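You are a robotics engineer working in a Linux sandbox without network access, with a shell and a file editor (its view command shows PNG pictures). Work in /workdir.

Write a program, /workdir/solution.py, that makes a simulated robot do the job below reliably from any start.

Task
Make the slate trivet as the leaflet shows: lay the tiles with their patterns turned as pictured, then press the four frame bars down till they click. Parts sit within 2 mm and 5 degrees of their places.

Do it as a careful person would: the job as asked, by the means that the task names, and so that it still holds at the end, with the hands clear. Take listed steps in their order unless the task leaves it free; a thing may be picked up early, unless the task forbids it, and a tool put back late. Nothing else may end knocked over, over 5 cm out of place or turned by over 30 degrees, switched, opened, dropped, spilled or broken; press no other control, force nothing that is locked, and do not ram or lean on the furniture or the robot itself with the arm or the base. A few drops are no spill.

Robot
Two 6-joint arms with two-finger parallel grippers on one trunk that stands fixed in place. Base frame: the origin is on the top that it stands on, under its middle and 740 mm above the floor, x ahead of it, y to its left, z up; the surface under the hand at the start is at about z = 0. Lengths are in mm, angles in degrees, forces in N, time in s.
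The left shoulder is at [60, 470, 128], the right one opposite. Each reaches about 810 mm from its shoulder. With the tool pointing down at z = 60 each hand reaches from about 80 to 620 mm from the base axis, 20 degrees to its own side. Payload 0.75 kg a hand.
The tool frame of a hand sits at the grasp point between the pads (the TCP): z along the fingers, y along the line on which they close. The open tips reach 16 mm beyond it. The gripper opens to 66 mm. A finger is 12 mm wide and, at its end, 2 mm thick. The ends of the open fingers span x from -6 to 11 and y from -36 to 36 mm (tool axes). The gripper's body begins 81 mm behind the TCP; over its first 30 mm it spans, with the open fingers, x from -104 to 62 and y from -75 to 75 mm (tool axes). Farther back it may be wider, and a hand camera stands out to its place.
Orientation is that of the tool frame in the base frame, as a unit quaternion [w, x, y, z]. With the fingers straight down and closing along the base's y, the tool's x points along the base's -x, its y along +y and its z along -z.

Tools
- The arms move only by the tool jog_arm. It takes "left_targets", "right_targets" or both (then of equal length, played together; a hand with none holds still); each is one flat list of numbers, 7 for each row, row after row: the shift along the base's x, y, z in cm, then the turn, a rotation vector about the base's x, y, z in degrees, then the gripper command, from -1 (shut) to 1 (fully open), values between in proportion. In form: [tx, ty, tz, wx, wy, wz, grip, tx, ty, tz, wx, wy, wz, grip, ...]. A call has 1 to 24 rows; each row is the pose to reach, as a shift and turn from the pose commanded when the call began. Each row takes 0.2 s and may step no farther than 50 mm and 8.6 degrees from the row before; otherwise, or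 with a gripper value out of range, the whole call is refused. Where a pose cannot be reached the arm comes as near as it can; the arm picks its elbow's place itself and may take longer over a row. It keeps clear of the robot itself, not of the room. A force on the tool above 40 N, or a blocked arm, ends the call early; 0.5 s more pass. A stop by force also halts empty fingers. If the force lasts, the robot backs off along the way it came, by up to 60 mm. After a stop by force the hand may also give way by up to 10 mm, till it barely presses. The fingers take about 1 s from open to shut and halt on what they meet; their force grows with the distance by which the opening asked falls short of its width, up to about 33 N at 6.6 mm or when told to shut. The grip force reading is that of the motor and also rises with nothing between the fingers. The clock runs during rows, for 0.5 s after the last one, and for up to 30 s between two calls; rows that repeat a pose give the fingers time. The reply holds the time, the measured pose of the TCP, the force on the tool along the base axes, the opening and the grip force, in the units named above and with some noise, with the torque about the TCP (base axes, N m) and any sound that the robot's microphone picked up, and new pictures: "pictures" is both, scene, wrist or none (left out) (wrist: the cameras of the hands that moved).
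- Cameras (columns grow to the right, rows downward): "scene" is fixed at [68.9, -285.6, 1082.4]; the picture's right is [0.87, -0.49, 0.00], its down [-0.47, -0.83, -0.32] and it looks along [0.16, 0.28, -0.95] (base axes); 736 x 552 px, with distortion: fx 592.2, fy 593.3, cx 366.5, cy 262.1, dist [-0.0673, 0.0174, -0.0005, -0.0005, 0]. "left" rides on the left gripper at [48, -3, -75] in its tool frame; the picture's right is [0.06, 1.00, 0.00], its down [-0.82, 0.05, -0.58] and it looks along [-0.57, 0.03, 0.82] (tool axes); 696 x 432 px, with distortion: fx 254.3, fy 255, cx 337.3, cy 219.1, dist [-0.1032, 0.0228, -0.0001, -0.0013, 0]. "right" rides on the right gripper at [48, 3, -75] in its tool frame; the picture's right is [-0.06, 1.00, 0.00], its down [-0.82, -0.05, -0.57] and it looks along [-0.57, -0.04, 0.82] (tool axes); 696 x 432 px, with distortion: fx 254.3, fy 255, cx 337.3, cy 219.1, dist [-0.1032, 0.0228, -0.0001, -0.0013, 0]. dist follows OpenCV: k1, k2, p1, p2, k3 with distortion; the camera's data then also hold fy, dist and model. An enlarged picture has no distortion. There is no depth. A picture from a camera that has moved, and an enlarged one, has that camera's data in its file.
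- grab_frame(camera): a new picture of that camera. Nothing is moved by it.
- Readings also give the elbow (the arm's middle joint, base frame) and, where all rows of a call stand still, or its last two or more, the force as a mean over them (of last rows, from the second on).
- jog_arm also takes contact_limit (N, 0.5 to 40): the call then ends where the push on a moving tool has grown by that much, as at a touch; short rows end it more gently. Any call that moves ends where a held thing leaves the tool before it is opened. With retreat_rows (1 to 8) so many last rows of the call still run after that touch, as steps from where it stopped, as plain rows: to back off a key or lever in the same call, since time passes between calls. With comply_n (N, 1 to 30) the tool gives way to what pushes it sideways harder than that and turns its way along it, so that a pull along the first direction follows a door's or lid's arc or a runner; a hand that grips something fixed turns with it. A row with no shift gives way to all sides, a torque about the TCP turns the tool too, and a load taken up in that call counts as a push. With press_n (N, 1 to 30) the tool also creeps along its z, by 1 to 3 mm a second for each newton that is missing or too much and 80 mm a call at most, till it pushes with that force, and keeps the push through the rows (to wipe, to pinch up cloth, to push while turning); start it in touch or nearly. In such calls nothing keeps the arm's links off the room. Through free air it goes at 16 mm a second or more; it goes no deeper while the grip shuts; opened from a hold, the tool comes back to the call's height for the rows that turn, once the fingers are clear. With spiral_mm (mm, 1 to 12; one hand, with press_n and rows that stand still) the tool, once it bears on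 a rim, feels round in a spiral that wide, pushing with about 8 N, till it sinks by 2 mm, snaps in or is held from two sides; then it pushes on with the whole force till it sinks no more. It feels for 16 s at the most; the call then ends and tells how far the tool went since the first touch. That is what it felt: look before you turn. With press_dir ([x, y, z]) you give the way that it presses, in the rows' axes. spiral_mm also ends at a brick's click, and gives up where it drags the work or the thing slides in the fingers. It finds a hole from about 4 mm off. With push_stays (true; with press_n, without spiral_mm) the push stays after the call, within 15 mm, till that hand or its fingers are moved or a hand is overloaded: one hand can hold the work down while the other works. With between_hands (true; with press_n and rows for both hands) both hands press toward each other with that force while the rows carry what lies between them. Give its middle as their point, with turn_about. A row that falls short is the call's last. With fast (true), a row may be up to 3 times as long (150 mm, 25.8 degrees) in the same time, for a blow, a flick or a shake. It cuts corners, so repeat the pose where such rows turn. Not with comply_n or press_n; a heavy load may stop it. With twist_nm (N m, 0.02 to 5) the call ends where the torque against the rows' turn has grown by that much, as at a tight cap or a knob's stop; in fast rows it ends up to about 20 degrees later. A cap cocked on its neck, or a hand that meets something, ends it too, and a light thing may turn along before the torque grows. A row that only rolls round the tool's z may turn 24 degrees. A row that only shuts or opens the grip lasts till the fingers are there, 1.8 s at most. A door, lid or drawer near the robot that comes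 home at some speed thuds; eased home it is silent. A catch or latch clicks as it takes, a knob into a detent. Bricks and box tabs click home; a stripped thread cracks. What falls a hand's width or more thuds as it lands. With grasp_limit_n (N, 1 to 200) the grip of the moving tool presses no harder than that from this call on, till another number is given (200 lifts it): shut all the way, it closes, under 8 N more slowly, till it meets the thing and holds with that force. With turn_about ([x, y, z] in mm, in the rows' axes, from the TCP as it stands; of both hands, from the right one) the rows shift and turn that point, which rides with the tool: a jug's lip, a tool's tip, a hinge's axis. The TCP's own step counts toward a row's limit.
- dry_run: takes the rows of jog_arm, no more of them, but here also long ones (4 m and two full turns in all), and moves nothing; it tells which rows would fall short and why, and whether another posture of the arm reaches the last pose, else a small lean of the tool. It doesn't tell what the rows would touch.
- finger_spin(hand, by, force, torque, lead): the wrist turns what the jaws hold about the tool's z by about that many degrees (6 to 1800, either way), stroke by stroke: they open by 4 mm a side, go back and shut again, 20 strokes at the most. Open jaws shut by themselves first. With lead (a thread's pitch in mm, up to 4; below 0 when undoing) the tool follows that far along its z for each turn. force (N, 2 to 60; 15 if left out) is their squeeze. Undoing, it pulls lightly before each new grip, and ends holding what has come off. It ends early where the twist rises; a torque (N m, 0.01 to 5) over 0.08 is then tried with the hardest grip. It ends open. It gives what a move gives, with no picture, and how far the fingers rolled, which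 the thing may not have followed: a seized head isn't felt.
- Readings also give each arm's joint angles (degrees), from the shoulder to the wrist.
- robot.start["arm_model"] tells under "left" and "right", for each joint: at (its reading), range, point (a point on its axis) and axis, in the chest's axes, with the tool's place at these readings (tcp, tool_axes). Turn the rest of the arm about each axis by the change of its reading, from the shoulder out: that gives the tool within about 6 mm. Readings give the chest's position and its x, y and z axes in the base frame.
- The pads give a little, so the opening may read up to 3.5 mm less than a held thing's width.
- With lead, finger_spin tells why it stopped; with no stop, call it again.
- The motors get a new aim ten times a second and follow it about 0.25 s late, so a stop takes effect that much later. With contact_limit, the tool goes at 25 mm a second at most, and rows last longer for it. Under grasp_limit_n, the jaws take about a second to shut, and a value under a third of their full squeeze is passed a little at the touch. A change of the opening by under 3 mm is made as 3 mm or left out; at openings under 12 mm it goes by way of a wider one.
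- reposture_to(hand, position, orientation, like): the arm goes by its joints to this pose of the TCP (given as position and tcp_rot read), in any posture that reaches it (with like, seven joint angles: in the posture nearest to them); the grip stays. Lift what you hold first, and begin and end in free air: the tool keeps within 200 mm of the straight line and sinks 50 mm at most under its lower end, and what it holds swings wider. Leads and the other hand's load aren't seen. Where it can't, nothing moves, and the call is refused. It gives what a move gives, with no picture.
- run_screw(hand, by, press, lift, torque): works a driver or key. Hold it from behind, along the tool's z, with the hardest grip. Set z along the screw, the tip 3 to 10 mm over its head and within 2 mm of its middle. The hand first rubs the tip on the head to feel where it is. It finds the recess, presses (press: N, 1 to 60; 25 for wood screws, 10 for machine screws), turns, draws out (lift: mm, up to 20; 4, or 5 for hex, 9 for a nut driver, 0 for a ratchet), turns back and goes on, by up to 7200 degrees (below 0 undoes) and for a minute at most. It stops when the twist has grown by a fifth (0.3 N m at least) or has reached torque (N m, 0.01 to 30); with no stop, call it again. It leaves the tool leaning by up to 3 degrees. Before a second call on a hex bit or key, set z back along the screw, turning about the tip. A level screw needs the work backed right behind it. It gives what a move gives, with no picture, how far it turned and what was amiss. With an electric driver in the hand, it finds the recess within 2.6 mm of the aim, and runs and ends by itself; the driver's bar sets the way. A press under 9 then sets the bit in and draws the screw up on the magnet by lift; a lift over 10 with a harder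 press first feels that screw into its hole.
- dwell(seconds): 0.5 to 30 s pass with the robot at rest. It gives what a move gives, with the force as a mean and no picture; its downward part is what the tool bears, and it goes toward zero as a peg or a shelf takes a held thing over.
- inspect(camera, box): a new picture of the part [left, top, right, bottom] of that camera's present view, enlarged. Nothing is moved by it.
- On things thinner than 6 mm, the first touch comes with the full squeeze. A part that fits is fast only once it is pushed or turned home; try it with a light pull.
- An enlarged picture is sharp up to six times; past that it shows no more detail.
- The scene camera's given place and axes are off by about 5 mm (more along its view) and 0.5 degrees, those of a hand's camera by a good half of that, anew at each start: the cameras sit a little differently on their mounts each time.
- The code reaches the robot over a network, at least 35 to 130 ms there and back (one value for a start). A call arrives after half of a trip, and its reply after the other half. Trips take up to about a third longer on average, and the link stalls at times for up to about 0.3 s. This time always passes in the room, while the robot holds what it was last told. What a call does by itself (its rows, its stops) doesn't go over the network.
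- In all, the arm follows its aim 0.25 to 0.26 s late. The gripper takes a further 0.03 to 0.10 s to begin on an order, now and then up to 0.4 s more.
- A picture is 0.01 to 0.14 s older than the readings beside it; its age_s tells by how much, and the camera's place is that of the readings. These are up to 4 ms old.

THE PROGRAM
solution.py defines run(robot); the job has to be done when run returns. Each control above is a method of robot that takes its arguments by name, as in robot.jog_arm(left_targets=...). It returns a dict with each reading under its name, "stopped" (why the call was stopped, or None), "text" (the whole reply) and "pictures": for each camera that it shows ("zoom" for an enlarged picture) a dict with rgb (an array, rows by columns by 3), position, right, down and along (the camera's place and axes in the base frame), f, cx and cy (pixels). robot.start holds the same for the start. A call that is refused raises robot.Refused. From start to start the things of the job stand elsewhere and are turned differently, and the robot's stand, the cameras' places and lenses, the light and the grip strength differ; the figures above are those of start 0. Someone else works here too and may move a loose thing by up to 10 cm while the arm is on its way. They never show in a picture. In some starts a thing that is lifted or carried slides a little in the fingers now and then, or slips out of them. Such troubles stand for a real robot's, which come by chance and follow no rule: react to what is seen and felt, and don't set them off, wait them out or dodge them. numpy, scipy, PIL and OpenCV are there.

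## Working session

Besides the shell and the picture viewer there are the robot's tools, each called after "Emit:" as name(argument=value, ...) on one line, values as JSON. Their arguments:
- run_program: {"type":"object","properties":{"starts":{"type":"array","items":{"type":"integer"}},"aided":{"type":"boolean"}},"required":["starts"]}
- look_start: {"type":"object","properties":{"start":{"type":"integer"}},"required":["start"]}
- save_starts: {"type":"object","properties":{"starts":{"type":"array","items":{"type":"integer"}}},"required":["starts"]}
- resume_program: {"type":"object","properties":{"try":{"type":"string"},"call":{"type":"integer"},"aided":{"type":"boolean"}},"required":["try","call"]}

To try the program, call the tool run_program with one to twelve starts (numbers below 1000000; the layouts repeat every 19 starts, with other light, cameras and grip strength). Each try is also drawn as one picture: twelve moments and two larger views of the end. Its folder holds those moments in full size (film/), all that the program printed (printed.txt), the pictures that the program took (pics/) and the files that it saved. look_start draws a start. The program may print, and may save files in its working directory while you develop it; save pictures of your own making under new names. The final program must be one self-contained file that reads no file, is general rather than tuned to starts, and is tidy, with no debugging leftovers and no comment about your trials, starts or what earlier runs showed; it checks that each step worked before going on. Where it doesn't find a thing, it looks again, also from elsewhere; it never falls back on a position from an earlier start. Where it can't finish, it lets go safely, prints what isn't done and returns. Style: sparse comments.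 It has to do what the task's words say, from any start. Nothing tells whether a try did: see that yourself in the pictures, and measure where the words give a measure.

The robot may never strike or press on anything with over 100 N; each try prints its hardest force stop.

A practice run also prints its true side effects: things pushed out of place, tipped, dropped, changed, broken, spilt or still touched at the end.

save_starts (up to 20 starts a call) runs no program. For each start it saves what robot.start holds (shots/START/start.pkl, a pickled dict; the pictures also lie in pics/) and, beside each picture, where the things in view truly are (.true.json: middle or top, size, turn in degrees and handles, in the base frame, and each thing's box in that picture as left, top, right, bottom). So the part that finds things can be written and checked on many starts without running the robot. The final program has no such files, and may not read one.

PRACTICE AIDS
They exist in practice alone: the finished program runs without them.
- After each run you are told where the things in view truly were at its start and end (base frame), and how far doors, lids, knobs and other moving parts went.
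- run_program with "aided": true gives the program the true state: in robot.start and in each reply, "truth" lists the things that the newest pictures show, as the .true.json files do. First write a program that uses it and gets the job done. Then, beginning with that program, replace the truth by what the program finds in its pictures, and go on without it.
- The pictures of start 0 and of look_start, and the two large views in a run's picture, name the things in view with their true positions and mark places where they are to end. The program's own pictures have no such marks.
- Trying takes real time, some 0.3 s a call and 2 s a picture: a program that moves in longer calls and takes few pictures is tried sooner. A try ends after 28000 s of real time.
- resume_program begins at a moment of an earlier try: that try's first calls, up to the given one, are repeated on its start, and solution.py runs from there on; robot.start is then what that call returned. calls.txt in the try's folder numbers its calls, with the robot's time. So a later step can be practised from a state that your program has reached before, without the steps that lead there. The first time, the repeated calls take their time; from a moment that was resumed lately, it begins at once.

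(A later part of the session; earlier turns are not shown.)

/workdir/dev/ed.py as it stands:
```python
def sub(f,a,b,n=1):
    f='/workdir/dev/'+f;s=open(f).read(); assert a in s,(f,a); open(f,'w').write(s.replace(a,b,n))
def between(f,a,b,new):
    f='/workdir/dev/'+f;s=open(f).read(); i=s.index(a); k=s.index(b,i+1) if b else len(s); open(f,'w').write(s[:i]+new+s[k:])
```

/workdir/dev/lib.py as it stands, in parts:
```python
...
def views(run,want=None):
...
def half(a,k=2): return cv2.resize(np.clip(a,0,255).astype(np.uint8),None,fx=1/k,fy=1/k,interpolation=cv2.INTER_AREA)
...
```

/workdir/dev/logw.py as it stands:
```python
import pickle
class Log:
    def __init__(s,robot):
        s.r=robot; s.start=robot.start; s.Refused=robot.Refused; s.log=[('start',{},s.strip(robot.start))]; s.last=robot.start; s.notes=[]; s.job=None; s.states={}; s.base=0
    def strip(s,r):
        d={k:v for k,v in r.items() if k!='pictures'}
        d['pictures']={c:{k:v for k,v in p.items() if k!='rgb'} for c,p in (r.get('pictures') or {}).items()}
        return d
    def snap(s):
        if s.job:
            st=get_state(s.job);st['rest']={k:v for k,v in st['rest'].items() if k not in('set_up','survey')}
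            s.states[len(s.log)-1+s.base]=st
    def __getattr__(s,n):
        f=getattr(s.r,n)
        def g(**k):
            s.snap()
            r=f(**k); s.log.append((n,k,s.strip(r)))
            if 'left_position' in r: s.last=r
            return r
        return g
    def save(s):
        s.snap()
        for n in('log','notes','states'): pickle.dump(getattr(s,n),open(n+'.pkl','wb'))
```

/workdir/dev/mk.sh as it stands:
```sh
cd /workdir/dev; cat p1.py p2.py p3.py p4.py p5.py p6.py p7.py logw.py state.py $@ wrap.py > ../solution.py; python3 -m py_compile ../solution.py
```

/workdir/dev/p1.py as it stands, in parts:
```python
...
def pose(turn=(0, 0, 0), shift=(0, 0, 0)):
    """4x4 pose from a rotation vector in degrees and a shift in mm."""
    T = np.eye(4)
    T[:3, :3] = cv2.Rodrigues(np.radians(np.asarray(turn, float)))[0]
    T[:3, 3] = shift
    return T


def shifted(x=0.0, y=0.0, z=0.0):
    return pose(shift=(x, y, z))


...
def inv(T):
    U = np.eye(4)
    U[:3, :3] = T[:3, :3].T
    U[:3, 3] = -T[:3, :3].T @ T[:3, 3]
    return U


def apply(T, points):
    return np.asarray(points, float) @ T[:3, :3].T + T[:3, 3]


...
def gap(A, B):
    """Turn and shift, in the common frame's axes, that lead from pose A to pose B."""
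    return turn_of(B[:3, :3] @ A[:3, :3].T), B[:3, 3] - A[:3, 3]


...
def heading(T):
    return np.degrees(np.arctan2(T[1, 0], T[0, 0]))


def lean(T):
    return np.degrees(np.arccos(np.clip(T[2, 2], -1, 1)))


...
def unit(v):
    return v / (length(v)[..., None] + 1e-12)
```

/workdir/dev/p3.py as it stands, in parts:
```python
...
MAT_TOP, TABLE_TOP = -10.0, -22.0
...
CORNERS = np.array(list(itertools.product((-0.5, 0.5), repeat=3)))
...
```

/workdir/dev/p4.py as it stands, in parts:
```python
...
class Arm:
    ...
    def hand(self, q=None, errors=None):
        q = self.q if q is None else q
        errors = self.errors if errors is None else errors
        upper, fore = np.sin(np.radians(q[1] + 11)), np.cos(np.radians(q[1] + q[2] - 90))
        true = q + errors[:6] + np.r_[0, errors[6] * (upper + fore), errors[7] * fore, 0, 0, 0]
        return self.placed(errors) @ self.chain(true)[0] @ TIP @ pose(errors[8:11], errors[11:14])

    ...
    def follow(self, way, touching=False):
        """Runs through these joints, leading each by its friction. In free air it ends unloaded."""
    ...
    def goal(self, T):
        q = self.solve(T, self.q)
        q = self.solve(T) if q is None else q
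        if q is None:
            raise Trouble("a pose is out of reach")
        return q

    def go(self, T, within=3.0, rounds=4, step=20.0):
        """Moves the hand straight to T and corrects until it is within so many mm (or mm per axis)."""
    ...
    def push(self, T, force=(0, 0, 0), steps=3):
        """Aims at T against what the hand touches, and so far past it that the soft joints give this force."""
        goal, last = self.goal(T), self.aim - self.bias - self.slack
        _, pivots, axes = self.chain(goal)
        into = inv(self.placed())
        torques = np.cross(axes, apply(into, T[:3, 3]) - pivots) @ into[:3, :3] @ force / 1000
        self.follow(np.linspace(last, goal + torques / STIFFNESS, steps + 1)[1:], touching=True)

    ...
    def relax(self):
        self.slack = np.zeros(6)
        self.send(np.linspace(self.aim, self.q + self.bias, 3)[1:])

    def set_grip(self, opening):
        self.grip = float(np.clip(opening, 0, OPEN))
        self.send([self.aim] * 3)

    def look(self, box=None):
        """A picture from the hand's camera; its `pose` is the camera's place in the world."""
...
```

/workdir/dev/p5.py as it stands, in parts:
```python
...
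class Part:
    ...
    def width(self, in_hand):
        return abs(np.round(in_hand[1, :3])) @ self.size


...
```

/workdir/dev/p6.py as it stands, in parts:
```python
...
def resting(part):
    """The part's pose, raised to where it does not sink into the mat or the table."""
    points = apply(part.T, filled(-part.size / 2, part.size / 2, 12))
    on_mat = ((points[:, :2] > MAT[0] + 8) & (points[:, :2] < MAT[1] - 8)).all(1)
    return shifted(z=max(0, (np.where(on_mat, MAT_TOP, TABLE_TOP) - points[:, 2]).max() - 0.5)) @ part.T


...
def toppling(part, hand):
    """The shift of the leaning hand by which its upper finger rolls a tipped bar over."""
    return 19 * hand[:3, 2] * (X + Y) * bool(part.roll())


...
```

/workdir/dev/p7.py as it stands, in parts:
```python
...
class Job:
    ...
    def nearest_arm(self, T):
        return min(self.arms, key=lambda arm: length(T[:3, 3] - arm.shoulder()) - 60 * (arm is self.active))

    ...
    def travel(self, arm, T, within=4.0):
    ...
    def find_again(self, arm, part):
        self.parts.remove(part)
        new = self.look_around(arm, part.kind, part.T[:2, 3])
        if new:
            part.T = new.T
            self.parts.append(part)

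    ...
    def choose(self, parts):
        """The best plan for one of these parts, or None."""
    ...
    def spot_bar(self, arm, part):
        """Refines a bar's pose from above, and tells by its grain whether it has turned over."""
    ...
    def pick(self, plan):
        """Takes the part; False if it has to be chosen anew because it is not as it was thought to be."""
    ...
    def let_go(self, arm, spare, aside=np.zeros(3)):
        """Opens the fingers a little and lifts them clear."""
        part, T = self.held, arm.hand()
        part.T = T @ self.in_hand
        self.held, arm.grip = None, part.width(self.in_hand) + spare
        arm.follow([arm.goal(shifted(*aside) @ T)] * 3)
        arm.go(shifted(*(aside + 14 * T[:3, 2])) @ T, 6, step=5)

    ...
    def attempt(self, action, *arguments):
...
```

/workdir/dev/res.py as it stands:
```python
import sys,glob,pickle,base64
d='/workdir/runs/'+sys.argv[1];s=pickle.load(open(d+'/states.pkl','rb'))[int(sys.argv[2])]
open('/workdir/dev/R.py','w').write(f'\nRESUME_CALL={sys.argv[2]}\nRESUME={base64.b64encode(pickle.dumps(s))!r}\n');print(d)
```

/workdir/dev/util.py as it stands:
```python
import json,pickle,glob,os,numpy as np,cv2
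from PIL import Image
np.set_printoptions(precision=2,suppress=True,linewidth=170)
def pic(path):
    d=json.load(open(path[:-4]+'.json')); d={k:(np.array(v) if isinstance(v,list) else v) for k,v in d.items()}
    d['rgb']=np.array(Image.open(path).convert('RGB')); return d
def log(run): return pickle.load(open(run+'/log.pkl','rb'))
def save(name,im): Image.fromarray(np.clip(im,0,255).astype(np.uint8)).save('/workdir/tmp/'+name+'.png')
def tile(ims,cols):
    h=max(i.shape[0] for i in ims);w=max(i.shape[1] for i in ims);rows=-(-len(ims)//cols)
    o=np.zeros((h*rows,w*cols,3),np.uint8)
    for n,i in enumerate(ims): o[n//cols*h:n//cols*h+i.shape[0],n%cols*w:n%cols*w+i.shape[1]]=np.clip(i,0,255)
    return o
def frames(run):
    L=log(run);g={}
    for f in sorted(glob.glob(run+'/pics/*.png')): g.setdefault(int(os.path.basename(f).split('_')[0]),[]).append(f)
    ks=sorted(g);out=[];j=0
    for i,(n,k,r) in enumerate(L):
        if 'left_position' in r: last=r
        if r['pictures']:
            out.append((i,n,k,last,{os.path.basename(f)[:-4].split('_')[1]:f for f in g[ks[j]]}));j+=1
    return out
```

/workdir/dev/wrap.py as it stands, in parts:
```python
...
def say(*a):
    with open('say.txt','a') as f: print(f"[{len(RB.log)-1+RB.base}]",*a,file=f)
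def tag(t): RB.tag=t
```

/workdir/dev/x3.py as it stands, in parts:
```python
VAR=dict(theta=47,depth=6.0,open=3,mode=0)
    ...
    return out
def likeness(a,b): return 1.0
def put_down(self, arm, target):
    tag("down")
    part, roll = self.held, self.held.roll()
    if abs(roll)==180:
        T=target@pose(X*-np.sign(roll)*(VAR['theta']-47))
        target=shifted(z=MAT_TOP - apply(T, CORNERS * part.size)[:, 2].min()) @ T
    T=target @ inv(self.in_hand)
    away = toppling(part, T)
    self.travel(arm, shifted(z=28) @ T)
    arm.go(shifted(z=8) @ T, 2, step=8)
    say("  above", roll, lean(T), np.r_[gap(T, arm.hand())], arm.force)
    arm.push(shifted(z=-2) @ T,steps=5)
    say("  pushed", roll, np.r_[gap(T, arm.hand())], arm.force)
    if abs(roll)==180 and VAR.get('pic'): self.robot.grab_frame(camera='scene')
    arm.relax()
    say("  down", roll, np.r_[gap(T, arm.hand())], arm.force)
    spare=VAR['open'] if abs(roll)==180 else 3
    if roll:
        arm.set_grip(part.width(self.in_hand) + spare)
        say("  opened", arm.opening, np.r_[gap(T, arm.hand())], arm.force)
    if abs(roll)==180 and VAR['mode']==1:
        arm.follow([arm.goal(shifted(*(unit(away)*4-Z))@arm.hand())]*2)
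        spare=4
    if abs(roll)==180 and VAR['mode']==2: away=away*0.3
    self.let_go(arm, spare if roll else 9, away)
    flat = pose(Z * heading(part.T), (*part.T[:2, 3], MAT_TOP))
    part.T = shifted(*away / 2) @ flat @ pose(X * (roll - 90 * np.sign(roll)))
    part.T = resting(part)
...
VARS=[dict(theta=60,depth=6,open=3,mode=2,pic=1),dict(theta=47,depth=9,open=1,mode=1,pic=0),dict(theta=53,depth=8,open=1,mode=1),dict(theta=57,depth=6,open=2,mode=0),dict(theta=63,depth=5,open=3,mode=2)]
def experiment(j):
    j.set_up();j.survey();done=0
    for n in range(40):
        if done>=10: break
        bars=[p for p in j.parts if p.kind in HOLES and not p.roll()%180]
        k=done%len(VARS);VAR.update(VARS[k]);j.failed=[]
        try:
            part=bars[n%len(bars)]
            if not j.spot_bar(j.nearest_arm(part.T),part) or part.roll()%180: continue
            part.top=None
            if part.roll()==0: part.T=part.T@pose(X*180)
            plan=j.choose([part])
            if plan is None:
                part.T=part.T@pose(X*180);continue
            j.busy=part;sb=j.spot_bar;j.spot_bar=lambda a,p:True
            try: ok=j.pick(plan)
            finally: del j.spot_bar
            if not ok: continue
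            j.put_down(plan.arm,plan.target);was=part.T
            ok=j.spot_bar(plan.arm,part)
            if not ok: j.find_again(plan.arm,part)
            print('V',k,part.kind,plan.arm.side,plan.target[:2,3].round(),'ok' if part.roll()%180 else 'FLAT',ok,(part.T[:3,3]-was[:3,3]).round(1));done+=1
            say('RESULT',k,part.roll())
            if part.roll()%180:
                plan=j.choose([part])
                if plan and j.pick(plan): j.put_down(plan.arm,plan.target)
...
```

```bash
cd /workdir/runs; for s in 38 41 40 49; do echo == $s; grep -v "  base\|hold\|fingers\|errors" 022_start$s/say.txt | cut -c1-170; ls 022_start$s/pics | grep scene.png; done
```

```text
== 38
[63] survey 16 Counter()
[70]   part short 0.89 35 [-0.25 -0.23  0.12  0.17 -0.82 -0.3 ] [0.98 0.31 0.08 0.11 0.11 0.29]
[72]   grasp [-0.08  0.02 -0.05 -0.01  0.   -0.2 ] [-1.7  0.1 -0.2]
[73]   width 15.5 [ 0.01 -0.12 -0.06  0.15  0.3  -0.08] [-1.7  0.7 -0.3]
[76]   above -180 60.00005572156137 [-0.44 -0.83 -0.34  1.88 -1.33 18.24] [-5.3  3.5 17.7]
[77] TROUBLE the left arm was stopped: stopped in row 5 (left hand): the force on the tool passed its limit at 40 N (the readings are from after the stop); the commanded 
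[80]   above -180 60.00005572156137 [-0.32 -0.11 -0.2   0.89 -0.44 16.85] [-5.7  4.9 19.7]
[81] TROUBLE the left arm was stopped: stopped in row 5 (left hand): the force on the tool passed its limit at 43 N (the readings are from after the stop); the commanded 
[84]   above -180 60.00005572156137 [ 0.18  0.15 -0.21  0.32  0.47 13.42] [-2.8  3.5 11.9]
[85] TROUBLE the left arm was stopped: stopped in row 7 (left hand): the force on the tool passed its limit at 41 N (the readings are from after the stop); the commanded 
[88]   above -180 60.00005572156137 [-0.19 -0.14 -0.15 -0.21  0.46 10.97] [-2.6  1.9  7. ]
[89] TROUBLE the left arm was stopped: stopped in row 7 (left hand): the force on the tool passed its limit at 40 N (the readings are from after the stop); the commanded 
[95]   part short 0.94 36 [-0.15  0.14 -0.02  0.35  1.09  0.21] [0.9  0.34 0.14 0.15 0.15 0.43]
[96]   grasp [ 0.07  0.05 -0.22 -1.13  0.26 -0.04] [-1.1 -0.5 -0.2]
[97]   width 15.5 [ 0.08  0.05 -0.22 -1.13  0.26  0.06] [-1.2 -0.5  0.7]
[101]   above -180 60.00003627845311 [-0.19  0.17  0.07 -1.46 -0.47  6.35] [ 0.   0.4 -0.7]
[102]   pushed -180 [ 0.12 -0.51  0.22  0.92  0.17  0.22] [-3.9 -3.4 10.3]
[104]   down -180 [ 0.12 -0.45  0.12  1.23  0.48  0.34] [1.5 0.3 1.2]
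[105]   opened 20.2 [ 0.23 -0.63  0.41  0.75  1.24  2.  ] [-1.1  0.2  1.2]
[110] GRAIN short 1.0
[110] RESULT 0 0
[123] GRAIN short 1.0
000_scene.png
126_scene.png
== 41
[63] survey 16 Counter()
[70]   part short 0.98 40 [ 0.03 -0.05  0.06  1.51  1.05 -0.62] [0.87 0.34 0.11 0.22 0.13 0.37]
[74]   grasp [-0.25  0.01 -0.27 -0.05 -1.15 -0.06] [ 0.3 -1.7 -0.7]
[75]   width 15.5 [-0.13 -0.   -0.26 -0.31 -0.5   0.06] [ 0.  -0.9  0. ]
[78]   above -180 60.50511055002717 [-0.53  0.03 -0.5   2.04 -1.28 18.67] [-3.2  4.8 17.3]
[79] TROUBLE the left arm was stopped: stopped in row 5 (left hand): the force on the tool passed its limit at 47 N (the readings are from after the stop); the commanded 
[83]   above -180 60.50511055002717 [-0.01 -0.32  0.49  1.97  0.6  11.65] [ 2.5  0.8 10.8]
[84] TROUBLE the left arm was stopped: stopped in row 6 (left hand): the force on the tool passed its limit at 45 N (the readings are from after the stop); the commanded 
[87]   above -180 60.50511055002717 [ 0.05  0.22  0.01 -0.66 -0.58 11.75] [-0.8  1.2  7.7]
[88]   pushed -180 [-0.2   1.22 -1.16  2.   -1.1  10.  ] [-4.6  4.5 39.9]
[90]   down -180 [-0.36  1.4  -1.46  2.44 -1.5  10.06] [-0.7 -0.4  9.4]
[91]   opened 20.6 [-0.36  1.4  -1.46  2.44 -1.4  10.06] [ 0.1 -2.3  6. ]
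[95] found again short [  9.78 323.11  -3.45] [-2.15  8.17] 2 59
[100]   part long 0.9 33 [ 0.15  0.02  0.02  0.61 -0.77  0.1 ] [0.96 0.29 0.14 0.14 0.23 0.48]
[102]   grasp [-0.01 -0.23  0.34 -0.35  0.4  -0.59] [ 0.2 -0.1 -0.1]
[103]   width 15.8 [-0.17 -0.06  0.42 -0.95  0.07 -0.55] [0.7 0.7 0.5]
[107]   above -180 60.00014674070248 [-0.23  0.21 -0.29 -0.11  0.11  9.49] [ 0.3 -1.  -0.5]
[108]   pushed -180 [ 0.11 -0.86 -0.08  0.56 -0.63  1.02] [-1.1  5.1 11.3]
[110]   down -180 [ 0.11 -0.86 -0.07  0.56 -0.72  1.22] [-0.6  0.2 -0.7]
[111]   opened 19.7 [ 0.13 -1.19  0.05  1.37 -0.69  2.85] [0.6 1.8 1.3]
[116] RESULT 0 -90
[122]   part long 0.97 23 [0.4  0.19 0.08 0.61 0.23 0.47] [0.94 0.15 0.59 0.14 0.87 0.25]
[123]   grasp [-0.08 -0.06 -0.11  0.2  -1.25  0.61] [-1.1  0.5 -0.7]
[124]   width 11.1 [-0.08 -0.06 -0.11  0.2  -1.35  0.71] [-0.9  0.6  0.6]
[127]   above -90 47.000050372174435 [-0.14 -0.03 -0.29 -0.2  -1.27  8.67] [ 0.3  0.1 -0.3]
[128]   pushed -90 [-0.13 -0.81 -0.35 -0.42 -0.81  1.62] [-2.5  1.8 12.4]
[129]   down -90 [ 0.02 -0.88 -0.1  -1.51  0.06  1.86] [1.2 1.3 0.3]
[130]   opened 15.1 [-0.17 -0.91 -0.1  -1.52  0.01  1.86] [0.9 0.  0. ]
[139] GRAIN short 1.0
[145] GRAIN long 1.0
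000_scene.png
112_scene.png
135_scene.png
== 40
[60] survey 16 Counter()
[66]   part short 0.98 36 [ 0.01 -0.09 -0.15  1.81 -1.19 -0.42] [0.92 0.34 0.13 0.14 0.14 0.39]
[67]   grasp [ 0.07  0.19  0.2  -1.59  0.81  0.85] [ 0.4  0.7 -0.9]
[68]   width 15.5 [ 0.19  0.19  0.09 -1.68  0.96  1.07] [-1.8  0.3  0.7]
[71]   above -180 60.00015058245787 [-0.05 -0.04 -0.03  0.4   0.22 10.41] [-4.   3.7 11.2]
[72] TROUBLE the left arm was stopped: stopped in row 5 (left hand): the force on the tool passed its limit at 45 N (the readings are from after the stop); the commanded 
[75]   above -180 60.00015058245787 [-0.05 -0.04 -0.03 -0.4   0.31 10.61] [-2.5  4.  12.8]
[76] TROUBLE the left arm was stopped: stopped in row 4 (left hand): the force on the tool passed its limit at 44 N (the readings are from after the stop); the commanded 
[79]   above -180 60.00015058245787 [ 0.21 -0.25  0.11 -0.21  0.01 10.86] [-1.   0.1  8.1]
[80] TROUBLE the left arm was stopped: stopped in row 5 (left hand): the force on the tool passed its limit at 50 N (the readings are from after the stop); the commanded 
[83]   above -180 60.00015058245787 [ 0.11 -0.56 -0.07 -0.03  0.2  10.32] [-2.2  2.8 12.9]
[84] TROUBLE the left arm was stopped: stopped in row 5 (left hand): the force on the tool passed its limit at 44 N (the readings are from after the stop); the commanded 
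[91]   part short 0.87 35 [-0.03 -0.03 -0.1   0.5  -0.82 -0.37] [0.9  0.36 0.14 0.2  0.16 0.43]
[93]   grasp [-0.12 -0.14  0.25 -0.27  0.61 -0.46] [ 0.1 -0.8  0.3]
[94]   width 15.5 [-0.03 -0.28  0.36  0.07  0.81 -0.5 ] [0.6 0.7 0.7]
[98]   above -180 60.000364510867165 [ 0.1   0.57  0.05 -1.55 -0.96  6.87] [-0.6 -0.1 -0.1]
[99]   pushed -180 [ 0.21 -0.19 -0.09  0.32  0.96 -0.27] [-7.1 -7.4 20.8]
[101]   down -180 [ 0.2  -0.29 -0.15  0.55  0.97 -0.19] [-2.  -2.9  9.6]
[102]   opened 19.9 [ 0.76 -0.61 -0.34  1.37  2.67  1.96] [-1.1 -5.   7.5]
[107] GRAIN short 1.0
[107] RESULT 0 0
[120] GRAIN short 1.0
000_scene.png
124_scene.png
== 49
[62] survey 16 Counter()
[67]   part short 0.89 36 [ 0.11 -0.14 -0.13 -0.21 -0.25  0.38] [0.95 0.34 0.13 0.12 0.15 0.39]
[69]   grasp [ 0.12  0.21 -0.19 -0.6   0.79  0.01] [-0.2  0.6 -0.9]
[70]   width 15.5 [ 0.15  0.3  -0.31 -0.53  0.82  0.12] [-0.2 -0.1 -1. ]
[72]   above 180 60.0008151063358 [-0.05 -0.26  0.06  0.48 -0.41  8.23] [ 0.8  0.2 -0.5]
[73]   pushed 180 [ 0.08 -0.12  0.43  0.91  0.01 -1.18] [-1.2  0.4  5.4]
[75]   down 180 [ 0.09 -0.17  0.58  1.06 -0.11 -0.99] [ 1.1 -0.7  1.8]
[76]   opened 20.2 [ 0.09 -0.22  0.48  1.   -0.6   0.01] [ 1.7 -1.7  1.1]
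[81] GRAIN short 1.0
[81] RESULT 0 0
[93] GRAIN short 1.0
000_scene.png
091_scene.png
```

```bash
cd /workdir/dev; python3 - <<'E'
from ed import *
sub('x3.py',"""            j.busy=part;sb=j.spot_bar;j.spot_bar=lambda a,p:True
            try: ok=j.pick(plan)
            finally: del j.spot_bar
""","""            j.busy=part;SKIP.append(1)
            try: ok=j.pick(plan)
            finally: SKIP.pop()
""")
sub('x3.py',"def likeness(a,b)","SKIP=[];_sb=Job.spot_bar\nJob.spot_bar=lambda s,a,p: bool(SKIP) or _sb(s,a,p)\ndef likeness(a,b)")
between('x3.py',"VARS=[","def experiment","""VARS=[dict(theta=47,depth=6,open=1,mode=1),dict(theta=47,depth=8,open=1,mode=1),dict(theta=40,depth=8.5,open=2,mode=1),dict(theta=47,depth=7.5,open=2,mode=3),dict(theta=33,depth=9,open=4,mode=4)]
""")
between('x3.py',"    if roll:\n        arm.set_grip","    flat = ","""    big=abs(roll)==180;u=unit(away);T0=arm.hand()
    if roll and not (big and VAR['mode']==3):
        arm.set_grip(part.width(self.in_hand) + spare)
        say("  opened", arm.opening, np.r_[gap(T, arm.hand())], arm.force)
    if big and VAR['mode']==1:
        arm.follow([arm.goal(shifted(*(u*5))@T0)]*2)
        say("  moved", arm.opening, np.r_[gap(T, arm.hand())], arm.force)
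        spare=5;away=u*7
    if big and VAR['mode']==3:
        arm.follow([arm.goal(shifted(*(u*3))@T0)],touching=True)
        spare=3;away=u*10
    if big and VAR['mode']==4:
        away=u*15
    self.let_go(arm, spare if roll else 9, away)
""")
E
sh mk.sh x3.py; sed -n 10,45p x3.py
```

```text
Job.spot_bar=lambda s,a,p: bool(SKIP) or _sb(s,a,p)
def likeness(a,b): return 1.0
def put_down(self, arm, target):
    tag("down")
    part, roll = self.held, self.held.roll()
    if abs(roll)==180:
        T=target@pose(X*-np.sign(roll)*(VAR['theta']-47))
        target=shifted(z=MAT_TOP - apply(T, CORNERS * part.size)[:, 2].min()) @ T
    T=target @ inv(self.in_hand)
    away = toppling(part, T)
    self.travel(arm, shifted(z=28) @ T)
    arm.go(shifted(z=8) @ T, 2, step=8)
    say("  above", roll, lean(T), np.r_[gap(T, arm.hand())], arm.force)
    arm.push(shifted(z=-2) @ T,steps=5)
    say("  pushed", roll, np.r_[gap(T, arm.hand())], arm.force)
    if abs(roll)==180 and VAR.get('pic'): self.robot.grab_frame(camera='scene')
    arm.relax()
    say("  down", roll, np.r_[gap(T, arm.hand())], arm.force)
    spare=VAR['open'] if abs(roll)==180 else 3
    big=abs(roll)==180;u=unit(away);T0=arm.hand()
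    if roll and not (big and VAR['mode']==3):
        arm.set_grip(part.width(self.in_hand) + spare)
        say("  opened", arm.opening, np.r_[gap(T, arm.hand())], arm.force)
    if big and VAR['mode']==1:
        arm.follow([arm.goal(shifted(*(u*5))@T0)]*2)
        say("  moved", arm.opening, np.r_[gap(T, arm.hand())], arm.force)
        spare=5;away=u*7
    if big and VAR['mode']==3:
        arm.follow([arm.goal(shifted(*(u*3))@T0)],touching=True)
        spare=3;away=u*10
    if big and VAR['mode']==4:
        away=u*15
    self.let_go(arm, spare if roll else 9, away)
    flat = pose(Z * heading(part.T), (*part.T[:2, 3], MAT_TOP))
    part.T = shifted(*away / 2) @ flat @ pose(X * (roll - 90 * np.sign(roll)))
    part.T = resting(part)
```

Emit:
run_program(starts=[38,41,40,49], aided=false)

```text
start 38: the program ran to its end; ended at 578 s after 199 calls; force stops 0; side effects: none; picture: runs/023_start38/film.png
truly, at the start (base frame, mm): corner tile middle [373.0, 180.0, 17.0], turned 2.0 degrees; rust tile middle [283.0, 257.0, 17.0], turned -176.0 degrees; rust tile middle [293.0, -262.0, 17.0], turned -88.0 degrees; corner tile middle [396.0, -187.0, 17.0], turned 114.0 degrees; gray tile middle [474.0, 236.0, 17.0], turned 91.0 degrees; half sun tile middle [442.0, -292.0, 17.0], turned -59.0 degrees; half sun tile middle [209.0, 52.0, 17.0], turned -37.0 degrees; gray tile middle [356.0, -272.0, 17.0], turned -90.0 degrees; corner tile middle [467.0, -371.0, 15.0], turned 74.0 degrees; rust tile middle [464.0, 169.0, 17.0], turned 79.0 degrees; rust tile middle [516.0, -288.0, 11.0], turned -1.0 degrees; corner tile middle [373.0, 262.0, 17.0], turned -86.0 degrees; long frame bar middle [212.0, 289.0, 18.0], turned -94.0 degrees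; long frame bar middle [223.0, -140.0, 18.0], turned -90.0 degrees; short frame bar middle [487.0, 363.0, 18.0], turned -116.0 degrees; short frame bar middle [333.0, -419.0, 13.0], turned 32.0 degrees
truly, at the end (base frame, mm): corner tile middle [373.0, 180.0, 17.0], turned 2.0 degrees; rust tile middle [283.0, 257.0, 17.0], turned -176.0 degrees; rust tile middle [293.0, -262.0, 17.0], turned -88.0 degrees; corner tile middle [396.0, -187.0, 17.0], turned 114.0 degrees; gray tile middle [474.0, 236.0, 17.0], turned 91.0 degrees; half sun tile middle [442.0, -292.0, 17.0], turned -59.0 degrees; half sun tile middle [209.0, 52.0, 17.0], turned -37.0 degrees; gray tile middle [356.0, -272.0, 17.0], turned -90.0 degrees; corner tile middle [467.0, -371.0, 15.0], turned 74.0 degrees; rust tile middle [464.0, 169.0, 17.0], turned 79.0 degrees; rust tile middle [516.0, -288.0, 11.0], turned -1.0 degrees; corner tile middle [374.0, 256.0, 17.0], turned -84.0 degrees; long frame bar middle [212.0, 289.0, 18.0], turned -94.0 degrees; long frame bar middle [223.0, -140.0, 18.0], turned -90.0 degrees; short frame bar middle [332.0, 327.0, 18.0], turned -90.0 degrees; short frame bar middle [333.0, -419.0, 13.0], turned 32.0 degrees
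V 0 short left [-50. 320.] FLAT False [-1.7 15.3 -0.5]

start 41: the program ran to its end; ended at 835 s after 219 calls; force stops 0; side effects: none; picture: runs/023_start41/film.png
truly, at the start (base frame, mm): corner tile middle [323.0, 130.0, 17.0], turned 2.0 degrees; rust tile middle [243.0, 212.0, 17.0], turned -93.0 degrees; rust tile middle [458.0, -315.0, 13.0], turned -161.0 degrees; corner tile middle [339.0, -232.0, 17.0], turned 2.0 degrees; gray tile middle [403.0, 212.0, 17.0], turned -87.0 degrees; half sun tile middle [242.0, -217.0, 17.0], turned 36.0 degrees; half sun tile middle [243.0, 130.0, 17.0], turned -89.0 degrees; gray tile middle [270.0, -465.0, 5.0], turned -99.0 degrees; rust tile middle [431.0, 145.0, 17.0], turned 77.0 degrees; rust tile middle [428.0, -241.0, 17.0], turned 12.0 degrees; corner tile middle [323.0, 212.0, 17.0], turned -86.0 degrees; long frame bar middle [173.0, 90.0, 18.0], turned -90.0 degrees; long frame bar middle [151.0, -200.0, 18.0], turned -91.0 degrees; short frame bar middle [392.0, 289.0, 18.0], turned 75.0 degrees; short frame bar middle [262.0, -385.0, 18.0], turned 88.0 degrees; trivet base middle [331.0, -50.0, 23.0], turned -90.0 degrees
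truly, at the end (base frame, mm): corner tile middle [323.0, 130.0, 17.0], turned 2.0 degrees; rust tile middle [243.0, 212.0, 17.0], turned -93.0 degrees; rust tile middle [458.0, -315.0, 13.0], turned -161.0 degrees; corner tile middle [339.0, -232.0, 17.0], turned 2.0 degrees; gray tile middle [403.0, 212.0, 17.0], turned -87.0 degrees; half sun tile middle [242.0, -217.0, 17.0], turned 36.0 degrees; half sun tile middle [243.0, 130.0, 17.0], turned -89.0 degrees; gray tile middle [270.0, -465.0, 5.0], turned -99.0 degrees; corner tile middle [448.0, -392.0, 16.0], turned 4.0 degrees; rust tile middle [431.0, 145.0, 17.0], turned 77.0 degrees; rust tile middle [428.0, -241.0, 17.0], turned 12.0 degrees; corner tile middle [323.0, 207.0, 17.0], turned -82.0 degrees; long frame bar middle [173.0, 90.0, 18.0], turned -90.0 degrees; long frame bar middle [151.0, -200.0, 18.0], turned -91.0 degrees; short frame bar middle [341.0, 275.0, 18.0], turned 90.0 degrees; short frame bar middle [262.0, -385.0, 18.0], turned 88.0 degrees
V 0 short left [ 10. 320.] FLAT True [ 0.1 11.  -1.3]

start 40: the program ran to its end; ended at 690 s after 201 calls; force stops 0; side effects: none; picture: runs/023_start40/film.png
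truly, at the start (base frame, mm): corner tile middle [323.0, 230.0, 17.0], turned 2.0 degrees; rust tile middle [243.0, 312.0, 17.0], turned -93.0 degrees; rust tile middle [411.0, -284.0, 17.0], turned -86.0 degrees; corner tile middle [323.0, -130.0, 17.0], turned -92.0 degrees; gray tile middle [428.0, 317.0, 17.0], turned -111.0 degrees; half sun tile middle [403.0, -212.0, 17.0], turned -178.0 degrees; half sun tile middle [243.0, 230.0, 17.0], turned -89.0 degrees; gray tile middle [243.0, -130.0, 17.0], turned -93.0 degrees; corner tile middle [323.0, -212.0, 17.0], turned 88.0 degrees; rust tile middle [392.0, 232.0, 17.0], turned 112.0 degrees; rust tile middle [403.0, -130.0, 17.0], turned -91.0 degrees; corner tile middle [323.0, 312.0, 17.0], turned -86.0 degrees; long frame bar middle [118.0, 220.0, 6.0], turned 90.0 degrees; long frame bar middle [166.0, -120.0, 18.0], turned 93.0 degrees; short frame bar middle [392.0, 402.0, 18.0], turned -84.0 degrees; short frame bar middle [239.0, -313.0, 18.0], turned -110.0 degrees
truly, at the end (base frame, mm): corner tile middle [323.0, 230.0, 17.0], turned 2.0 degrees; rust tile middle [243.0, 312.0, 17.0], turned -93.0 degrees; rust tile middle [411.0, -284.0, 17.0], turned -86.0 degrees; corner tile middle [323.0, -130.0, 17.0], turned -92.0 degrees; gray tile middle [428.0, 317.0, 17.0], turned -111.0 degrees; half sun tile middle [403.0, -212.0, 17.0], turned -178.0 degrees; half sun tile middle [243.0, 230.0, 17.0], turned -89.0 degrees; gray tile middle [243.0, -130.0, 17.0], turned -93.0 degrees; corner tile middle [323.0, -212.0, 17.0], turned 88.0 degrees; rust tile middle [392.0, 232.0, 17.0], turned 112.0 degrees; rust tile middle [403.0, -130.0, 17.0], turned -91.0 degrees; corner tile middle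 [323.0, 312.0, 17.0], turned -86.0 degrees; long frame bar middle [118.0, 220.0, 6.0], turned 90.0 degrees; long frame bar middle [166.0, -120.0, 18.0], turned 93.0 degrees; short frame bar middle [241.0, 380.0, 18.0], turned -90.0 degrees; short frame bar middle [239.0, -313.0, 18.0], turned -110.0 degrees
V 0 short left [-90. 320.] FLAT False [-0.1 18.1  0.6]

start 49: the program ran to its end; ended at 772 s after 204 calls; force stops 0; side effects: none; picture: runs/023_start49/film.png
truly, at the start (base frame, mm): corner tile middle [373.0, 180.0, 17.0], turned 2.0 degrees; rust tile middle [202.0, 300.0, 17.0], turned 177.0 degrees; rust tile middle [360.0, -271.0, 17.0], turned -13.0 degrees; corner tile middle [402.0, -194.0, 17.0], turned 93.0 degrees; gray tile middle [453.0, 262.0, 17.0], turned -87.0 degrees; half sun tile middle [480.0, -261.0, 17.0], turned 113.0 degrees; half sun tile middle [286.0, 259.0, 17.0], turned -158.0 degrees; gray tile middle [300.0, -397.0, 5.0], turned 75.0 degrees; corner tile middle [432.0, -391.0, 11.0], turned 18.0 degrees; rust tile middle [498.0, 184.0, 16.0], turned 176.0 degrees; rust tile middle [477.0, -184.0, 17.0], turned -127.0 degrees; corner tile middle [373.0, 262.0, 17.0], turned -86.0 degrees; long frame bar middle [223.0, 140.0, 18.0], turned -90.0 degrees; long frame bar middle [190.0, -144.0, 16.0], turned -98.0 degrees; short frame bar middle [466.0, 374.0, 16.0], turned 55.0 degrees; short frame bar middle [375.0, -335.0, 18.0], turned -90.0 degrees
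truly, at the end (base frame, mm): corner tile middle [373.0, 180.0, 17.0], turned 2.0 degrees; rust tile middle [202.0, 300.0, 17.0], turned 177.0 degrees; rust tile middle [360.0, -271.0, 17.0], turned -14.0 degrees; corner tile middle [402.0, -194.0, 17.0], turned 93.0 degrees; gray tile middle [453.0, 262.0, 17.0], turned -87.0 degrees; half sun tile middle [480.0, -261.0, 17.0], turned 113.0 degrees; half sun tile middle [286.0, 259.0, 17.0], turned -158.0 degrees; gray tile middle [300.0, -397.0, 5.0], turned 75.0 degrees; corner tile middle [431.0, -392.0, 11.0], turned 18.0 degrees; rust tile middle [499.0, 184.0, 16.0], turned 176.0 degrees; rust tile middle [477.0, -184.0, 17.0], turned -127.0 degrees; corner tile middle [373.0, 262.0, 17.0], turned -86.0 degrees; long frame bar middle [223.0, 140.0, 18.0], turned -90.0 degrees; long frame bar middle [189.0, -143.0, 16.0], turned -98.0 degrees; short frame bar middle [391.0, 311.0, 18.0], turned 91.0 degrees; short frame bar middle [375.0, -335.0, 18.0], turned -90.0 degrees
V 0 short left [ 10. 320.] FLAT False [ -1.2 -17.6  -0.7]
```

```bash
cd /workdir/runs; for s in 38 41 40 49; do echo == $s; grep -v "  base\|hold\|fingers\|errors" 023_start$s/say.txt | cut -c1-170 | head -22; done
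```

```text
== 38
[62] survey 16 Counter()
[69]   part short 0.86 35 [-0.45 -0.23  0.1   0.73 -0.75 -0.25] [0.98 0.31 0.08 0.11 0.11 0.29]
[73]   grasp [ 0.11  0.05 -0.05  0.92  0.39 -2.65] [ 2.4 -0.6 -0.3]
[74]   width 15.5 [ 0.08 -0.06 -0.05  0.94  0.26 -2.87] [1.7 0.3 0.2]
[78]   above -180 47.00000281849357 [-0.11  0.   -0.09 -0.37  0.52  7.51] [0.5 1.  0.5]
[79]   pushed -180 [-0.38 -0.13 -0.32  1.29 -1.07  1.25] [-2.5 -0.6  9.8]
[80]   down -180 [-0.38 -0.13 -0.32  1.3  -0.97  1.46] [-0.7  1.5  1.4]
[81]   opened 18.0 [-0.48 -0.19 -0.47  1.82 -0.98  2.36] [ 1.  -0.1  0.2]
[82]   moved 17.6 [-0.12 -0.19  0.06  2.15 -3.64  2.  ] [0.3 1.3 2.9]
[90] found again short [-49.52 328.21  -2.52] [-1.67 15.34] 2 61
[90] RESULT 0 0
[99] GRAIN short 1.0
== 41
[63] survey 16 Counter()
[70]   part short 0.95 40 [ 0.01 -0.03  0.05  1.38  0.95 -0.51] [0.87 0.35 0.11 0.22 0.13 0.37]
[72]   grasp [-0.26 -0.13 -0.26 -0.43 -0.38  0.01] [-0.6  0.4 -0.6]
[73]   width 15.5 [-0.02 -0.17 -0.34 -0.06  0.02  0.15] [-0.1  0.9 -0.1]
[76]   above -180 47.834471879851435 [-0.41 -0.36  0.1   0.79 -0.86  7.78] [ 0.6 -0.8 -0.3]
[77]   pushed -180 [-0.18 -0.09  0.05 -0.03  0.21  0.58] [-0.2 -1.2  6.7]
[78]   down -180 [-0.18 -0.15 -0.1   0.02  0.3   0.78] [ 0.  -0.3  1.9]
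[79]   opened 18.5 [-0.18 -0.09  0.06 -0.05  0.43  2.49] [-0.8  1.4  0.7]
[80]   moved 17.8 [ 0.16 -0.17  0.19 -0.96 -1.47  0.78] [0.4 0.7 5.2]
[85] GRAIN short 1.0
[85] RESULT 0 0
[99] GRAIN short 1.0
== 40
[61] survey 16 Counter()
[67]   part short 0.99 36 [ 0.03 -0.05 -0.12  1.59 -1.2  -0.22] [0.92 0.34 0.13 0.13 0.14 0.38]
[68]   grasp [ 0.01 -0.01  0.17  0.17  0.51  0.84] [ 0.6 -0.2 -0.5]
[69]   width 15.5 [0.12 0.1  0.17 0.05 0.56 1.06] [ 0.   0.3 -1.1]
[71]   above -180 47.000070435148224 [-0.   -0.25  0.11 -0.03  0.02  7.19] [ 0.3 -1.5 -1.5]
[72]   pushed -180 [ 0.1  -0.5   0.1   0.27  0.93  0.08] [-0.1 -1.5 11.8]
[73]   down -180 [ 0.35 -0.56 -0.05  0.42  1.45  0.44] [-0.1 -0.1  0.9]
[74]   opened 17.6 [ 0.61 -0.5   0.11  0.47  2.17  1.72] [-0.2 -0.1 -0.5]
[75]   moved 17.6 [ 0.09 -0.71  0.26 -0.16 -2.89 -0.68] [-0.3  1.1 -0.2]
[83] found again short [-90.27 331.89  -1.36] [-0.12 18.06] 4 66
[83] RESULT 0 0
[92] GRAIN short 1.0
== 49
[61] survey 16 Counter()
[66]   part short 0.87 36 [ 0.06 -0.18 -0.13  0.23 -0.8   0.09] [0.89 0.34 0.13 0.15 0.14 0.41]
[70]   grasp [-0.33  0.07 -0.01 -0.42 -0.73 -0.59] [-0.6 -0.4 -0.9]
[71]   width 15.5 [-0.18  0.15 -0.01 -0.35  0.02 -0.48] [ 1.  -0.5 -0.7]
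[74]   above 180 47.00000372865595 [-0.36  0.28 -0.28  1.29 -0.68  8.18] [ 0.1  0.3 -0.8]
[75]   pushed 180 [-0.2  -0.37  0.17  0.71  0.01 -0.28] [-1.7  0.7  7. ]
[76]   down 180 [-0.31 -0.33  0.28  0.74 -0.01 -0.15] [-0.4  0.6  2.4]
[77]   opened 17.8 [-0.04 -0.46  0.2   0.86 -0.57  1.05] [ 0.5 -0.1 -0.5]
[78]   moved 17.6 [-0.44 -0.42  0.45  1.09  6.2  -0.89] [-0.3  0.3  1. ]
[86] found again short [  9.93 312.5   -2.67] [ -1.15 -17.58] 1 47
[86] RESULT 0 0
[94] GRAIN short 1.0
```

```bash
cd /workdir/dev; cat > x3.py <<'E'

VAR=dict(theta=47,depth=6.0,open=3,mode=0)
SKIP=[];_sb=Job.spot_bar
Job.spot_bar=lambda s,a,p: bool(SKIP) or _sb(s,a,p)
def likeness(a,b): return 1.0
def snap(arm,t):
    tag(t);arm.look((230,100,450,237));tag('down')
def put_down(self, arm, target):
    tag("down")
    part, roll = self.held, self.held.roll();big=abs(roll)==180
    if big:
        T=target@pose(X*-np.sign(roll)*(VAR['theta']-47))
        target=shifted(z=MAT_TOP - apply(T, CORNERS * part.size)[:, 2].min()) @ T
    T=target @ inv(self.in_hand)
    away = toppling(part, T)
    self.travel(arm, shifted(z=28) @ T)
    arm.go(shifted(z=8) @ T, 2, step=8)
    say("  above", roll, lean(T), np.r_[gap(T, arm.hand())], arm.force)
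    if big: snap(arm,'s')
    arm.push(shifted(z=-2) @ T,steps=5)
    say("  pushed", roll, np.r_[gap(T, arm.hand())], arm.force)
    arm.relax()
    say("  down", roll, np.r_[gap(T, arm.hand())], arm.force)
    if big: snap(arm,'s')
    spare=VAR['open'] if big else 3
    u=unit(away);T0=arm.hand()
    if roll:
        arm.set_grip(part.width(self.in_hand) + spare)
        say("  opened", arm.opening, np.r_[gap(T, arm.hand())], arm.force)
    if big:
        snap(arm,'s')
        arm.follow([arm.goal(shifted(*(u*5))@T0)]*2)
        say("  moved", arm.opening, np.r_[gap(T, arm.hand())], arm.force)
        snap(arm,'s')
        spare=5;away=u*7
    self.let_go(arm, spare if roll else 9, away)
    flat = pose(Z * heading(part.T), (*part.T[:2, 3], MAT_TOP))
    part.T = shifted(*away / 2) @ flat @ pose(X * (roll - 90 * np.sign(roll)))
    part.T = resting(part)
Job.put_down=put_down
VARS=[dict(theta=47,depth=6,open=1),dict(theta=47,depth=4,open=1),dict(theta=47,depth=3,open=0),dict(theta=38,depth=6,open=1),dict(theta=30,depth=7,open=2),dict(theta=50,depth=4,open=3)]
def experiment(j):
    done=0
    part=min((p for p in j.parts if p.kind=='short'),key=lambda p:-p.T[1,3])
    for n in range(12):
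        if done>=len(VARS): break
        k=done%len(VARS);VAR.update(VARS[k]);j.failed=[]
        try:
            if not j.spot_bar(j.nearest_arm(part.T),part): j.find_again(j.active,part)
            part.top=None
            if part.roll()%180:
                plan=j.choose([part])
                if plan and j.pick(plan): j.put_down(plan.arm,plan.target)
                continue
            if part.roll()==0: part.T=part.T@pose(X*180)
            plan=j.choose([part])
            plan=plan._replace(grasp=shifted(z=VAR['depth']-6)@plan.grasp)
            j.busy=part;SKIP.append(1)
            try: ok=j.pick(plan)
            finally: SKIP.pop()
            if not ok: continue
            j.put_down(plan.arm,plan.target);was=part.T
            ok=j.spot_bar(plan.arm,part)
            if not ok: j.find_again(plan.arm,part)
            print('V',k,part.kind,plan.arm.side,plan.target[:2,3].round(),'ok' if part.roll()%180 else 'FLAT',ok,(part.T[:3,3]-was[:3,3]).round(1));done+=1
            say('RESULT',k,part.roll())
        except Trouble as e:
            say('TROUBLE',e)
            any(j.attempt(j.recover) for _ in range(3))
E
python3 res.py 023_start49 61; sh mk.sh R.py x3.py; sed -n 58,64p ../runs/023_start49/calls.txt | cut -c1-120
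```

```text
/workdir/runs/023_start49
58 92.0 s inspect
59 94.0 s jog_arm
60 94.0 s inspect
61 94.1 s inspect
62 103.2 s jog_arm
63 106.0 s jog_arm
64 106.0 s inspect
```

Emit:
resume_program(try="023_start49", call=61)

```text
start 49: the program ran to its end; ended at 403 s after 150 calls; force stops 0; side effects: none; picture: runs/024_start49/film.png
truly, at the start (base frame, mm): corner tile middle [373.0, 180.0, 17.0], turned 2.0 degrees; rust tile middle [202.0, 300.0, 17.0], turned 177.0 degrees; rust tile middle [360.0, -271.0, 17.0], turned -13.0 degrees; corner tile middle [402.0, -194.0, 17.0], turned 93.0 degrees; gray tile middle [453.0, 262.0, 17.0], turned -87.0 degrees; half sun tile middle [480.0, -261.0, 17.0], turned 113.0 degrees; half sun tile middle [286.0, 259.0, 17.0], turned -158.0 degrees; gray tile middle [300.0, -397.0, 5.0], turned 75.0 degrees; corner tile middle [432.0, -391.0, 11.0], turned 18.0 degrees; rust tile middle [498.0, 184.0, 16.0], turned 176.0 degrees; rust tile middle [477.0, -184.0, 17.0], turned -127.0 degrees; corner tile middle [373.0, 262.0, 17.0], turned -86.0 degrees; long frame bar middle [223.0, 140.0, 18.0], turned -90.0 degrees; long frame bar middle [190.0, -144.0, 16.0], turned -98.0 degrees; short frame bar middle [466.0, 374.0, 16.0], turned 55.0 degrees; short frame bar middle [375.0, -335.0, 18.0], turned -90.0 degrees
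truly, at the end (base frame, mm): corner tile middle [373.0, 180.0, 17.0], turned 2.0 degrees; rust tile middle [202.0, 300.0, 17.0], turned 177.0 degrees; rust tile middle [360.0, -271.0, 17.0], turned -14.0 degrees; corner tile middle [402.0, -194.0, 17.0], turned 93.0 degrees; gray tile middle [453.0, 262.0, 17.0], turned -87.0 degrees; half sun tile middle [480.0, -261.0, 17.0], turned 113.0 degrees; half sun tile middle [286.0, 259.0, 17.0], turned -158.0 degrees; gray tile middle [300.0, -397.0, 5.0], turned 75.0 degrees; corner tile middle [431.0, -392.0, 11.0], turned 18.0 degrees; rust tile middle [499.0, 184.0, 16.0], turned 177.0 degrees; rust tile middle [477.0, -184.0, 17.0], turned -127.0 degrees; corner tile middle [373.0, 262.0, 17.0], turned -86.0 degrees; long frame bar middle [223.0, 140.0, 18.0], turned -90.0 degrees; long frame bar middle [189.0, -143.0, 16.0], turned -98.0 degrees; short frame bar middle [391.0, 311.0, 18.0], turned -90.0 degrees; short frame bar middle [375.0, -335.0, 18.0], turned -90.0 degrees
V 0 short left [ 10. 320.] ok True [  1.  -12.4  -5.4]
V 1 short left [ 10. 320.] FLAT False [  0.6 -17.   -1.6]
V 2 short left [ 10. 320.] FLAT False [  0.1 -15.7  -1.6]
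V 3 short left [ 10. 320.] FLAT True [  0.7 -11.1  -0.8]
V 4 short left [ 10. 320.] FLAT True [ -0.2 -11.1  -0.8]
V 5 short left [ 10. 320.] FLAT False [ -0.7 -17.3  -1.9]
```

```bash
cd /workdir/dev; grep -v "  base\|hold\|fingers\|errors\|GRAIN\|  part" ../runs/024_start49/say.txt | cut -c1-150; python3 - <<'E'
from lib import *
V=views('/workdir/runs/024_start49',('s',))
print(len(V),V[0].rgb.shape)
save('a',tile([half(v.rgb,2) for v in V],4))
E
```

```text
[68]   grasp [-0.07  0.14  0.09 -0.98  0.78 -0.19] [ 0.1 -0.8 -0.6]
[69]   width 15.5 [-0.2   0.17  0.05 -1.08  0.63  0.04] [ 0.3  0.  -0.3]
[71]   above 180 47.00000067617371 [ 0.27 -0.12 -0.1  -0.34 -0.02  7.47] [-0.3  0.4 -0.4]
[73]   pushed 180 [-0.46 -0.01  0.13  0.24 -0.14 -0.18] [-0.3  0.8  6.6]
[74]   down 180 [-0.68  0.03  0.24  0.08 -0.38  0.39] [ 0.8 -0.6  0. ]
[76]   opened 18.1 [-0.83 -0.02  0.13 -0.23 -0.88  1.14] [ 1.  -0.8 -1.8]
[78]   moved 18.1 [-0.79 -0.04  0.14  0.12  5.48  0.65] [-1.1 -1.2 -0.5]
[84] RESULT 0 90
[91]   grasp [ 0.27  0.36 -0.16 -1.06 -0.96  0.35] [-1.   0.8 -1.2]
[92]   width 15.5 [ 0.27  0.24 -0.16 -0.83 -1.14  0.44] [ 0.6 -0.4  0.7]
[97]   above -180 47.00043839614147 [ 0.03 -0.11  0.08  1.33 -1.41  8.34] [ 0.6  0.5 -0.8]
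[99]   pushed -180 [-0.29 -0.11 -0.02 -1.34  0.53 -1.27] [-0.2  0.5  1.9]
[100]   down -180 [-0.29 -0.11 -0.02 -1.44  0.53 -1.16] [ 0.9 -1.5 -1. ]
[102]   opened 18.3 [-0.51 -0.01 -0.06 -1.85  0.12 -0.49] [-0.2 -0.5  0.5]
[104]   moved 18.3 [-0.04 -0.22  0.04 -1.2   5.87 -1.53] [ 0.4  0.3 -0.2]
[113] found again short [  9.38 312.45  -3.65] [  0.63 -16.98] 2 50
[113] RESULT 1 0
[120]   grasp [ 0.15  0.12  0.04 -1.23  1.1  -0.23] [-0.8  0.4 -0.9]
[121]   width 15.5 [ 0.03  0.01 -0.08 -0.9   0.77 -0.16] [-0.5 -0.3 -0.5]
[124]   above 180 47.00000092299709 [ 0.02 -0.08 -0.01  0.89 -1.08  8.19] [ 0.9  0.4 -1.5]
[126]   pushed 180 [-0.04 -0.09  0.16  0.03  0.47 -0.66] [0.3 0.  3. ]
[127]   down 180 [-0.04 -0.09  0.16 -0.08  0.57 -0.46] [ 0.6 -0.6 -0.7]
[129]   opened 16.8 [-0.15 -0.14  0.06  0.02  0.88 -0.23] [ 1.1  0.3 -1.1]
[131]   moved 16.8 [ 0.06  0.16  0.18 -0.5   6.05 -0.85] [ 0.1 -0.4 -0.1]
[140] found again short [  9.03 313.6   -3.61] [  0.12 -15.7 ] 2 50
[140] RESULT 2 0
[146]   grasp [ 0.23  0.09  0.07 -0.58  0.27  0.83] [-0.3  0.2 -0.4]
[147]   width 15.5 [ 0.11 -0.03 -0.05 -0.15 -0.06  0.9 ] [ 1.5 -1.  -0.4]
[149]   above 180 38.0000084618405 [-0.16  0.11  0.17  0.6  -0.32  7.74] [-0.8 -0.6  0.1]
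[151]   pushed 180 [-0.22 -0.   -0.    0.58 -1.27 -0.04] [-0.2  1.4  4.8]
[152]   down 180 [-0.22 -0.08  0.14  0.62 -1.4   0.15] [-0.7 -0.1  0.9]
[154]   opened 18.5 [-0.22 -0.07  0.14  0.82 -1.39  0.35] [-0.5  0.  -0.9]
[156]   moved 18.5 [-0.35  0.08 -0.39 -1.33  2.45 -0.13] [-1.2 -0.1 -0.4]
[162] RESULT 3 0
[169]   grasp [-0.05 -0.12  0.23  0.07  1.28  0.46] [-0.2  0.9 -0.2]
[170]   width 15.5 [-0.28 -0.35  0.23  0.63  0.81  0.39] [ 0.6 -0.4  1.4]
[172]   above 180 30.001845902407695 [-0.    0.14  0.06 -0.42  0.85  6.76] [-0.6  0.2 -0.3]
[174]   pushed 180 [ 0.07 -0.07  0.25  0.83 -0.59 -0.02] [-1.3  2.6  6.3]
[175]   down 180 [ 0.08 -0.04  0.36  0.93 -0.8   0.18] [0.3 1.1 2. ]
[177]   opened 19.5 [-0.04 -0.12  0.5   1.08 -0.96  0.29] [ 1.1  0.1 -0.7]
[179]   moved 19.5 [-0.08 -0.17  0.39  0.56  3.49 -0.14] [ 0.2 -0.2  0.4]
[185] RESULT 4 0
[191]   grasp [ 0.16 -0.18 -0.08 -1.14  1.9   0.25] [ 0.3  0.4 -0.5]
[192]   width 15.5 [ 0.05 -0.3  -0.09 -0.71  1.37  0.31] [0.3 0.5 0.3]
[195]   above 180 50.000647739671855 [ 0.03 -0.28 -0.05  0.5   0.92  7.85] [-0.4 -0.8 -0.2]
[197]   pushed 180 [-0.02 -0.23  0.22  0.33  0.18 -0.52] [0.9 1.  3.9]
[198]   down 180 [-0.02 -0.23  0.22  0.32  0.08 -0.42] [-1.1  1.1  0.3]
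[200]   opened 20.6 [-0.01 -0.22  0.22  0.31 -0.22 -0.02] [ 0.5 -1.1 -0.4]
[202]   moved 20.6 [-0.02 -0.36  0.54  1.06  5.8  -0.31] [ 0.2 -1.3 -0.5]
[211] found again short [ 10.22 311.93  -3.85] [ -0.66 -17.34] 2 52
[211] RESULT 5 0
24 (434, 696, 3)
```

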